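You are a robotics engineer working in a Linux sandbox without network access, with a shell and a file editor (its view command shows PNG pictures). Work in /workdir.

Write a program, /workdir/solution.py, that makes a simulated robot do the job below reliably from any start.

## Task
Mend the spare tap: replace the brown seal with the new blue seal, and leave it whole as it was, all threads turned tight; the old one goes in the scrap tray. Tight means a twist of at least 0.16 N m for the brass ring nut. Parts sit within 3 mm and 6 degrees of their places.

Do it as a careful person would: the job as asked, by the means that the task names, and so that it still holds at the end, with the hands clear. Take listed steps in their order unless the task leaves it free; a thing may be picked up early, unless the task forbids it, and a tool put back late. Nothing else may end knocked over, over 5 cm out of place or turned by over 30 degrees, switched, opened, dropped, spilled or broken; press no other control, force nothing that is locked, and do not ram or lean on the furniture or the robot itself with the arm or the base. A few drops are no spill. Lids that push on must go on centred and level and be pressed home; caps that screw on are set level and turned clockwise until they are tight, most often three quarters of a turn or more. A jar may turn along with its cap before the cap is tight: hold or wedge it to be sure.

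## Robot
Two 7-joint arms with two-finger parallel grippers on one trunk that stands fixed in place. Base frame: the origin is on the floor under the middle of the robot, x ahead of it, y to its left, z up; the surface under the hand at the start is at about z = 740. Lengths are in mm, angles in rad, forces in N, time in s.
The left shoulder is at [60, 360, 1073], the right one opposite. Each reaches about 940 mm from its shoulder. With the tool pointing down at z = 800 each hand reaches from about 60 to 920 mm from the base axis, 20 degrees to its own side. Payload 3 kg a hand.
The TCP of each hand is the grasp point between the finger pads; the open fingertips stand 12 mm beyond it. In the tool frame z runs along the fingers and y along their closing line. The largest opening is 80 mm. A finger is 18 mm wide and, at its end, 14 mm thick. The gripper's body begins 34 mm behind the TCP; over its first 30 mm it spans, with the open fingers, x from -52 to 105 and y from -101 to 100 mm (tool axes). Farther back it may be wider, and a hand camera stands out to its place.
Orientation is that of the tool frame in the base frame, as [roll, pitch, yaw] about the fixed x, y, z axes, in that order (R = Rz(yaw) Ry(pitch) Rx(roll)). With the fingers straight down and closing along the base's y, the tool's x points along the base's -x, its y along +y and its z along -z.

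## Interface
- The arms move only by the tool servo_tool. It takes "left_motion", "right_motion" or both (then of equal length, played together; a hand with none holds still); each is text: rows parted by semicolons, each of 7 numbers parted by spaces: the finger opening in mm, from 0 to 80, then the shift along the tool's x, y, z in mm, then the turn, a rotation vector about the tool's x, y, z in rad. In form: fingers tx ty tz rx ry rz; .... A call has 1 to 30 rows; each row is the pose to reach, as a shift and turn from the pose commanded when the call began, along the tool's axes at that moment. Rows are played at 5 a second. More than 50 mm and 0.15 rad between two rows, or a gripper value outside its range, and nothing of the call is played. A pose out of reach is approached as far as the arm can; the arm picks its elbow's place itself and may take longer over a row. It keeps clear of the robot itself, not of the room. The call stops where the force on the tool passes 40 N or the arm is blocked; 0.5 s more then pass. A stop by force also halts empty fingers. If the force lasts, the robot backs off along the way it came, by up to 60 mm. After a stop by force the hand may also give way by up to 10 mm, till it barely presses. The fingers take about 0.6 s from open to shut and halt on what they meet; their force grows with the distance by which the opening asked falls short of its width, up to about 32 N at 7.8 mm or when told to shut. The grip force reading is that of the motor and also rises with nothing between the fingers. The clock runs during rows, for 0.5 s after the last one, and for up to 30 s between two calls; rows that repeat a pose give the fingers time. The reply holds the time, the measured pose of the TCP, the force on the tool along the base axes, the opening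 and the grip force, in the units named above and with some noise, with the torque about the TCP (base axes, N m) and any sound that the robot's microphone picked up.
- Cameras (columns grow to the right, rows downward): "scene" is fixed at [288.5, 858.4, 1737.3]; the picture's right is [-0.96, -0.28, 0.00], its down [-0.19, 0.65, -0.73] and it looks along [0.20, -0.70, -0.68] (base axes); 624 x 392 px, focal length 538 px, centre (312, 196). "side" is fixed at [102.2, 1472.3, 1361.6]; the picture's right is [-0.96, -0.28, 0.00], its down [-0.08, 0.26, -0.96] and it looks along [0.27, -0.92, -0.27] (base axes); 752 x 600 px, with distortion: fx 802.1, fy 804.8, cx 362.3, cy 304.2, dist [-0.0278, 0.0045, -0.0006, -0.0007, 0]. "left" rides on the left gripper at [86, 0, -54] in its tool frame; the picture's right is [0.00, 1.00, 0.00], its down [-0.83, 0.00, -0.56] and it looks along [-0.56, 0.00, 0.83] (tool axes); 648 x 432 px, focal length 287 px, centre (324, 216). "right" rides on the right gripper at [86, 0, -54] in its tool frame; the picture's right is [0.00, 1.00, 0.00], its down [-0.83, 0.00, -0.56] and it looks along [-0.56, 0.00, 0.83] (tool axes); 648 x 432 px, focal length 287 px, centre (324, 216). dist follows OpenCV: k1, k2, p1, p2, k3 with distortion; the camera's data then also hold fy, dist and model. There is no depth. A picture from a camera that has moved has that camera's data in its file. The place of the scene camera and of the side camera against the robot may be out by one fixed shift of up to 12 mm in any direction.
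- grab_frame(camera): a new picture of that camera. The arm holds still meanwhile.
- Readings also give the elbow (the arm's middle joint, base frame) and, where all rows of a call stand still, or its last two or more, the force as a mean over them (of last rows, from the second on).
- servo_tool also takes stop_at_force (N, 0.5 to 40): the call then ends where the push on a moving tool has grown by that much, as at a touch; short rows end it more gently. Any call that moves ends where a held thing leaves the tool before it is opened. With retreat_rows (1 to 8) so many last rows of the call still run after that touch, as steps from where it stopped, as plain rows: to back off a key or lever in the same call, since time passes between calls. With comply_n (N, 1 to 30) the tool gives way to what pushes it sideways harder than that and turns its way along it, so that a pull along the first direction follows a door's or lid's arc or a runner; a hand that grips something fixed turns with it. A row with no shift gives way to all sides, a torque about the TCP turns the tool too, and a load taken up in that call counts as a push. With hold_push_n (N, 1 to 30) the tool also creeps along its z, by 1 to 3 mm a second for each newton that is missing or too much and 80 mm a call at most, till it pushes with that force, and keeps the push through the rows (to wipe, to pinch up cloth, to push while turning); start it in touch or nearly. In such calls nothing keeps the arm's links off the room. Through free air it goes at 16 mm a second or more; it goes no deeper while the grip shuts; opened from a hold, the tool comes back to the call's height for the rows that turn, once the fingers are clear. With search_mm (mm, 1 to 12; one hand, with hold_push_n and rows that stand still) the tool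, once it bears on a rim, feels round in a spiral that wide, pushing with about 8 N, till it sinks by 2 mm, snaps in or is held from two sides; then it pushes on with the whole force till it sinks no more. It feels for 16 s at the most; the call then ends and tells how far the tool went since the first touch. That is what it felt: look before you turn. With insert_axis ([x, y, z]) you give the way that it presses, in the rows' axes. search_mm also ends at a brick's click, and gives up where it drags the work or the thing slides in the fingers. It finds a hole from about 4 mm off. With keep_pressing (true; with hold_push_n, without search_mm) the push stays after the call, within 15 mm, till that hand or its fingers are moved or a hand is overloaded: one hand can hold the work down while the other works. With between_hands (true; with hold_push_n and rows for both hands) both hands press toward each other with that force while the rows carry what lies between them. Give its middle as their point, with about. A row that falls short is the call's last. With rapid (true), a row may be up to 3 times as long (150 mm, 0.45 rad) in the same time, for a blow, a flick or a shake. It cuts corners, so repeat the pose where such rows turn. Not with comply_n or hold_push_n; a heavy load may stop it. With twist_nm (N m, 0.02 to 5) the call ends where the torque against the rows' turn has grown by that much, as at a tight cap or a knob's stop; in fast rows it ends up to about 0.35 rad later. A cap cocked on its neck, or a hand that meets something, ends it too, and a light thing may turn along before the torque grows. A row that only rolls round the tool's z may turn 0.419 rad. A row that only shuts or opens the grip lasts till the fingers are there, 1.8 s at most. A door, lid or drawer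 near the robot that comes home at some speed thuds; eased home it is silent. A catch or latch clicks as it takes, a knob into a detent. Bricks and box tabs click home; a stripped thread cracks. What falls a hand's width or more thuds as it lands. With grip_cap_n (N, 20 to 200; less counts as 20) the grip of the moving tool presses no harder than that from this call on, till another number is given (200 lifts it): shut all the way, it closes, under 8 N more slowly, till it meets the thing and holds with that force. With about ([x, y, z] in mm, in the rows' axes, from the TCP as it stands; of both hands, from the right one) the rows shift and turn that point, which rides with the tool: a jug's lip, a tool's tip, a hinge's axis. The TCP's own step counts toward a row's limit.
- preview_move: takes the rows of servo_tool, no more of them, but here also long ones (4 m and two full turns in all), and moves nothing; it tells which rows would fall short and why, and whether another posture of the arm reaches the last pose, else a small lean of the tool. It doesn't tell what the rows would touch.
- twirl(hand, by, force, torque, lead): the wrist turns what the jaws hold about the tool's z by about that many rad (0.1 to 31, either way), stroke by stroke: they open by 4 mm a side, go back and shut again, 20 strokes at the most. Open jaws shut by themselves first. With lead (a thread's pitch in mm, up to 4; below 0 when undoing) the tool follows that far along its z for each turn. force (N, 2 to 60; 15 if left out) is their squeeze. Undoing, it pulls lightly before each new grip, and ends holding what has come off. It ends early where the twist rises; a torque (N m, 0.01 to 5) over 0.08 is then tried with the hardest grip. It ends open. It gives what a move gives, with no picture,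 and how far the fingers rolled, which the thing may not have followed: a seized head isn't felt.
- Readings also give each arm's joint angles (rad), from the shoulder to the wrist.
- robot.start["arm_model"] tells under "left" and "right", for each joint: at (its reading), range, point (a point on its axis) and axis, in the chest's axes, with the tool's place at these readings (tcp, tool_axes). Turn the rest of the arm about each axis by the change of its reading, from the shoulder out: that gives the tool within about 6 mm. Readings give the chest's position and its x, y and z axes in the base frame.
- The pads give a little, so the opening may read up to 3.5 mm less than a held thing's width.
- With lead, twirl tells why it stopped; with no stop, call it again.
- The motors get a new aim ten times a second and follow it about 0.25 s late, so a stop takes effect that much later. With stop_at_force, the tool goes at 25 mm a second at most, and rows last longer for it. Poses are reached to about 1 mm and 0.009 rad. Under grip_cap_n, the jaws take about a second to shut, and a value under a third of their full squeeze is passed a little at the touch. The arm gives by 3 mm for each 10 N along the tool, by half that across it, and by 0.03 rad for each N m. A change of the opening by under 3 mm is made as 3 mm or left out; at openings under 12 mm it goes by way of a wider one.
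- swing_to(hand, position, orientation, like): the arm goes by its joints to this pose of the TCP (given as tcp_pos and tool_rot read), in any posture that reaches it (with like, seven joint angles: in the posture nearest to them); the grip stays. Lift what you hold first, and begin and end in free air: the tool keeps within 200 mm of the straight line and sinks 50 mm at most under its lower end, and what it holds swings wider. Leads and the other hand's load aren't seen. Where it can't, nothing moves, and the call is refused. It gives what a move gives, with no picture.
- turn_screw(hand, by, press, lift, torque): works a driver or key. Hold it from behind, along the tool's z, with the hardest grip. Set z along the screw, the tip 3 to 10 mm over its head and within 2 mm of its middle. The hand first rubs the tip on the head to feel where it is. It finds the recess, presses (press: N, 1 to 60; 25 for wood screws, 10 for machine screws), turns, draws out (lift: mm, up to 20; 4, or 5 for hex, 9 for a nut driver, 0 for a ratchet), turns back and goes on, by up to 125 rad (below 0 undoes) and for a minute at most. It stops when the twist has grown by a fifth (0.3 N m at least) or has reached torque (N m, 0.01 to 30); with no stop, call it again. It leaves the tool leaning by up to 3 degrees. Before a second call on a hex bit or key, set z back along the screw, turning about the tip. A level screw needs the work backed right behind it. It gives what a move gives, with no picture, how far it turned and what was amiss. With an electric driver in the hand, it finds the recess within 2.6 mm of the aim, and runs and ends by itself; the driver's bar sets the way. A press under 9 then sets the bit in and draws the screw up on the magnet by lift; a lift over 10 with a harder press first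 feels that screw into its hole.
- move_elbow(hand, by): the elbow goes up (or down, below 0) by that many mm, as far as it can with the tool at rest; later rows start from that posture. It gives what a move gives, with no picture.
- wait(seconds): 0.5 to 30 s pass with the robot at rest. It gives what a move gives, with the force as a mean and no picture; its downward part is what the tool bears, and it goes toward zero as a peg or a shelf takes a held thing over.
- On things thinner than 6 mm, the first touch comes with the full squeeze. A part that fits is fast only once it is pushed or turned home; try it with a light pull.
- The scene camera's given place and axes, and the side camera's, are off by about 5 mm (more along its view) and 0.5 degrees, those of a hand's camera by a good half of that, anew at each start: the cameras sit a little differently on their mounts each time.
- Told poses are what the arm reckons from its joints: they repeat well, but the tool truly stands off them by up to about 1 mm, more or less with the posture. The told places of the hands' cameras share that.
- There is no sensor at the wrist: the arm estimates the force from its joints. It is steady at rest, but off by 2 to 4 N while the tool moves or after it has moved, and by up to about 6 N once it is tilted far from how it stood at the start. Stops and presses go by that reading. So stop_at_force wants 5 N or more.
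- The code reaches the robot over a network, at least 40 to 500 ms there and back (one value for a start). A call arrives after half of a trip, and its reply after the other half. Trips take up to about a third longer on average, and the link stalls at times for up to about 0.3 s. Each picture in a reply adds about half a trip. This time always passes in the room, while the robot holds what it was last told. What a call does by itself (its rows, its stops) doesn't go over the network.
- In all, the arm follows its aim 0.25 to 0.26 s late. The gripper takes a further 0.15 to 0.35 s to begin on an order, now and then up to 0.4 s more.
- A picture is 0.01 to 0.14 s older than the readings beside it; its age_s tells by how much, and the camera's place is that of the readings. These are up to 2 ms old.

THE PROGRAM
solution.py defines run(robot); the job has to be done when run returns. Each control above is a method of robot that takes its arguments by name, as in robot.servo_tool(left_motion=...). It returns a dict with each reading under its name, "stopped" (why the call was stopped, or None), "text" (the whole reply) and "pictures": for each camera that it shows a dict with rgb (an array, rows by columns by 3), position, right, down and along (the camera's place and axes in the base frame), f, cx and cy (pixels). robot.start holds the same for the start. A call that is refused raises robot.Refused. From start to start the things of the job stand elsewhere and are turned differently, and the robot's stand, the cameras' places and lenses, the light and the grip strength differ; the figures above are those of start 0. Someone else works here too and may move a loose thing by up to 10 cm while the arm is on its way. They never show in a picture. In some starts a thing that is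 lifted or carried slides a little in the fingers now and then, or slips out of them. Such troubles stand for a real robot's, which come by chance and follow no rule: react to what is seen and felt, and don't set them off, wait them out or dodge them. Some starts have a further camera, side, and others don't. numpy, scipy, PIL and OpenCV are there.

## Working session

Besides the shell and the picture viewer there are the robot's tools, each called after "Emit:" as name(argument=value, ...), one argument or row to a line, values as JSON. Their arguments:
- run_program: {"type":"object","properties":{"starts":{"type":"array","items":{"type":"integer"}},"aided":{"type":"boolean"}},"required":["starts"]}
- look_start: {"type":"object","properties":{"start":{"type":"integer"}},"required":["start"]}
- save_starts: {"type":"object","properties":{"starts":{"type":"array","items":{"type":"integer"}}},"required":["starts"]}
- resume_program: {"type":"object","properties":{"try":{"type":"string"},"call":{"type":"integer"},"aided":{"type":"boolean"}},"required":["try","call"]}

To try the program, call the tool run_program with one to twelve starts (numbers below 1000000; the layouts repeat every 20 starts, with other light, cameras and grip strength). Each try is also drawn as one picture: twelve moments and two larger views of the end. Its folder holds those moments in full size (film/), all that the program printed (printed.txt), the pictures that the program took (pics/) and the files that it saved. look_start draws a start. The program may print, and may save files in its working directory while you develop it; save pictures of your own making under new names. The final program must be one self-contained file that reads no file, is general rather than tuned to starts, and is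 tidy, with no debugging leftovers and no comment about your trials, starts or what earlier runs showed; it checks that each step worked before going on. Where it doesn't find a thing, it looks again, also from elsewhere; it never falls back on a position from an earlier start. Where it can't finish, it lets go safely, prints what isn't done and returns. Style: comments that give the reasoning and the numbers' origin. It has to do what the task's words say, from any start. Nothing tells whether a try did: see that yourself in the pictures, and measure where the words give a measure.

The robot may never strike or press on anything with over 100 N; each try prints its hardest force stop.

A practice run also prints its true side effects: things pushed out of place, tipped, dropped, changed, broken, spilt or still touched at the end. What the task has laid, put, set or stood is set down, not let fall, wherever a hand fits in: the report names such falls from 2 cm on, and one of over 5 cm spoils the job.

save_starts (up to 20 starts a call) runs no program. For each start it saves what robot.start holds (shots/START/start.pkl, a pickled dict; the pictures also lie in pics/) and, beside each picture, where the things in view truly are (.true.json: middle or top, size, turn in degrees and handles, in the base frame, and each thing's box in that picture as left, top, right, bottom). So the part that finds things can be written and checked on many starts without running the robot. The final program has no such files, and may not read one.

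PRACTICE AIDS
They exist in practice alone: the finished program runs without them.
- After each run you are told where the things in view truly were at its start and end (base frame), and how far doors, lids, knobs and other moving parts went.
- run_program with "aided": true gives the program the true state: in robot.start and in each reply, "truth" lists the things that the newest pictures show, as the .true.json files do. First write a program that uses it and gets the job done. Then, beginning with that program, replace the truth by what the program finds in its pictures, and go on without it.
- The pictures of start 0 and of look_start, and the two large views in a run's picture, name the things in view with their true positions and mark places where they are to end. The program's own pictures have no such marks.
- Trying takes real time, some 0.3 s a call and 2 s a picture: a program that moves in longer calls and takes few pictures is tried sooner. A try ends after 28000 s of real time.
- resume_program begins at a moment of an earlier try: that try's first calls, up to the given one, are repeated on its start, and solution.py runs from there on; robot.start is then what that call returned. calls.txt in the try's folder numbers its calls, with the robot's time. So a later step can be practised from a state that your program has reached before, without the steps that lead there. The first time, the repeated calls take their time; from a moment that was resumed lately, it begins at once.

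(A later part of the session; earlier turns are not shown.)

View /workdir/runs/111_start151/film.png

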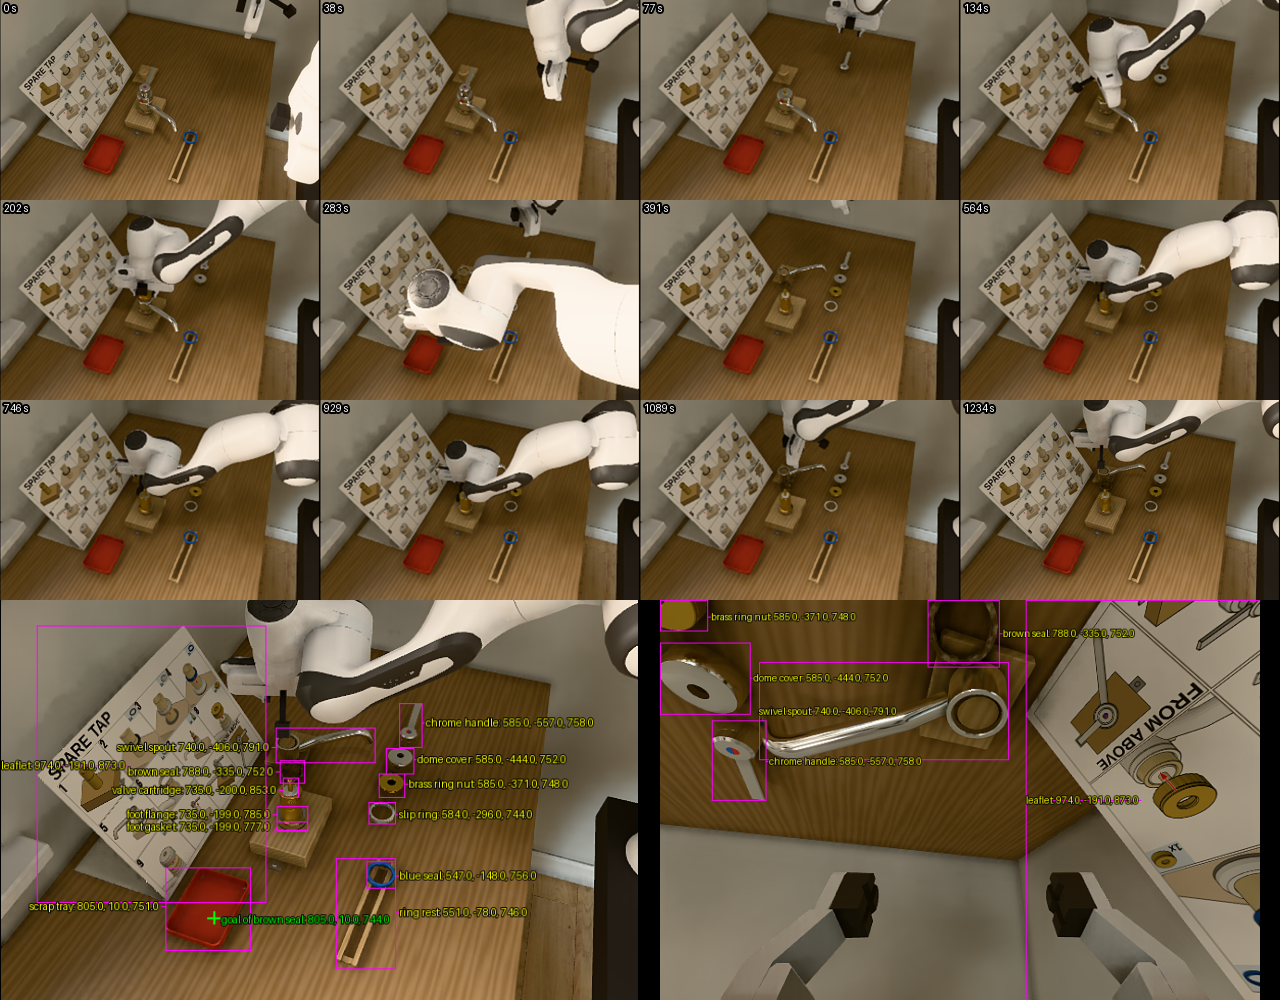

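View /workdir/runs/111_start140/film.png

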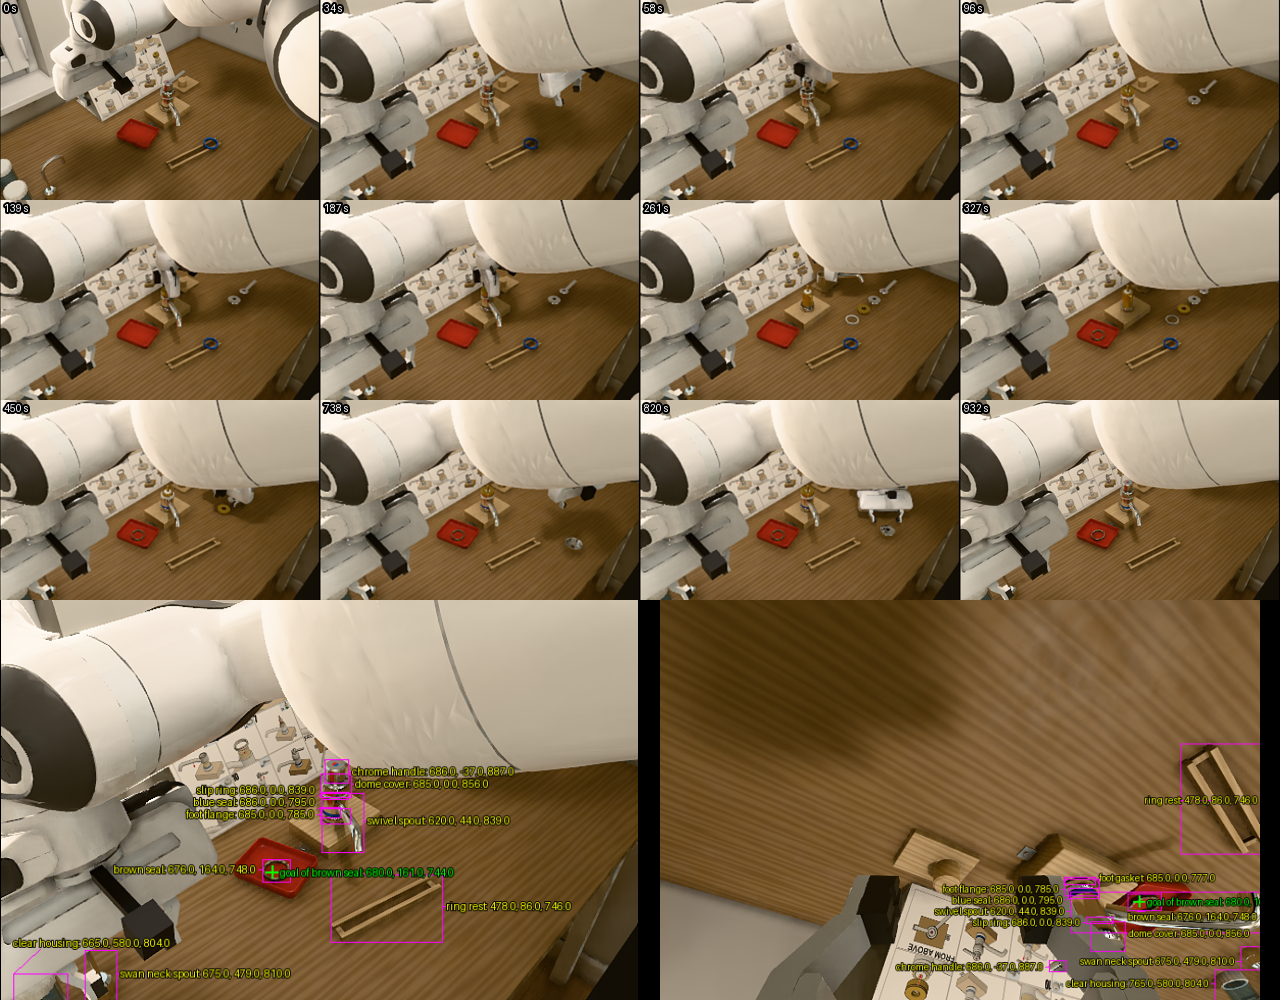

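```bash
cd /workdir && cmp solution.py final_v9.py && cmp solution.py runs/111_start151/solution.py && echo same; ls runs/111_start151/pics/*_right.png | tail -6
```

```text
same
runs/111_start151/pics/557_right.png
runs/111_start151/pics/559_right.png
runs/111_start151/pics/563_right.png
runs/111_start151/pics/565_right.png
runs/111_start151/pics/568_right.png
runs/111_start151/pics/570_right.png
```

```bash
cd /workdir && cmp solution.py final_v9.py && echo same && python3 -m py_compile solution.py && echo compiles && grep -nE "open\(|truth|pickle|imwrite|\.save\(" solution.py | head
```

```text
same
compiles
```

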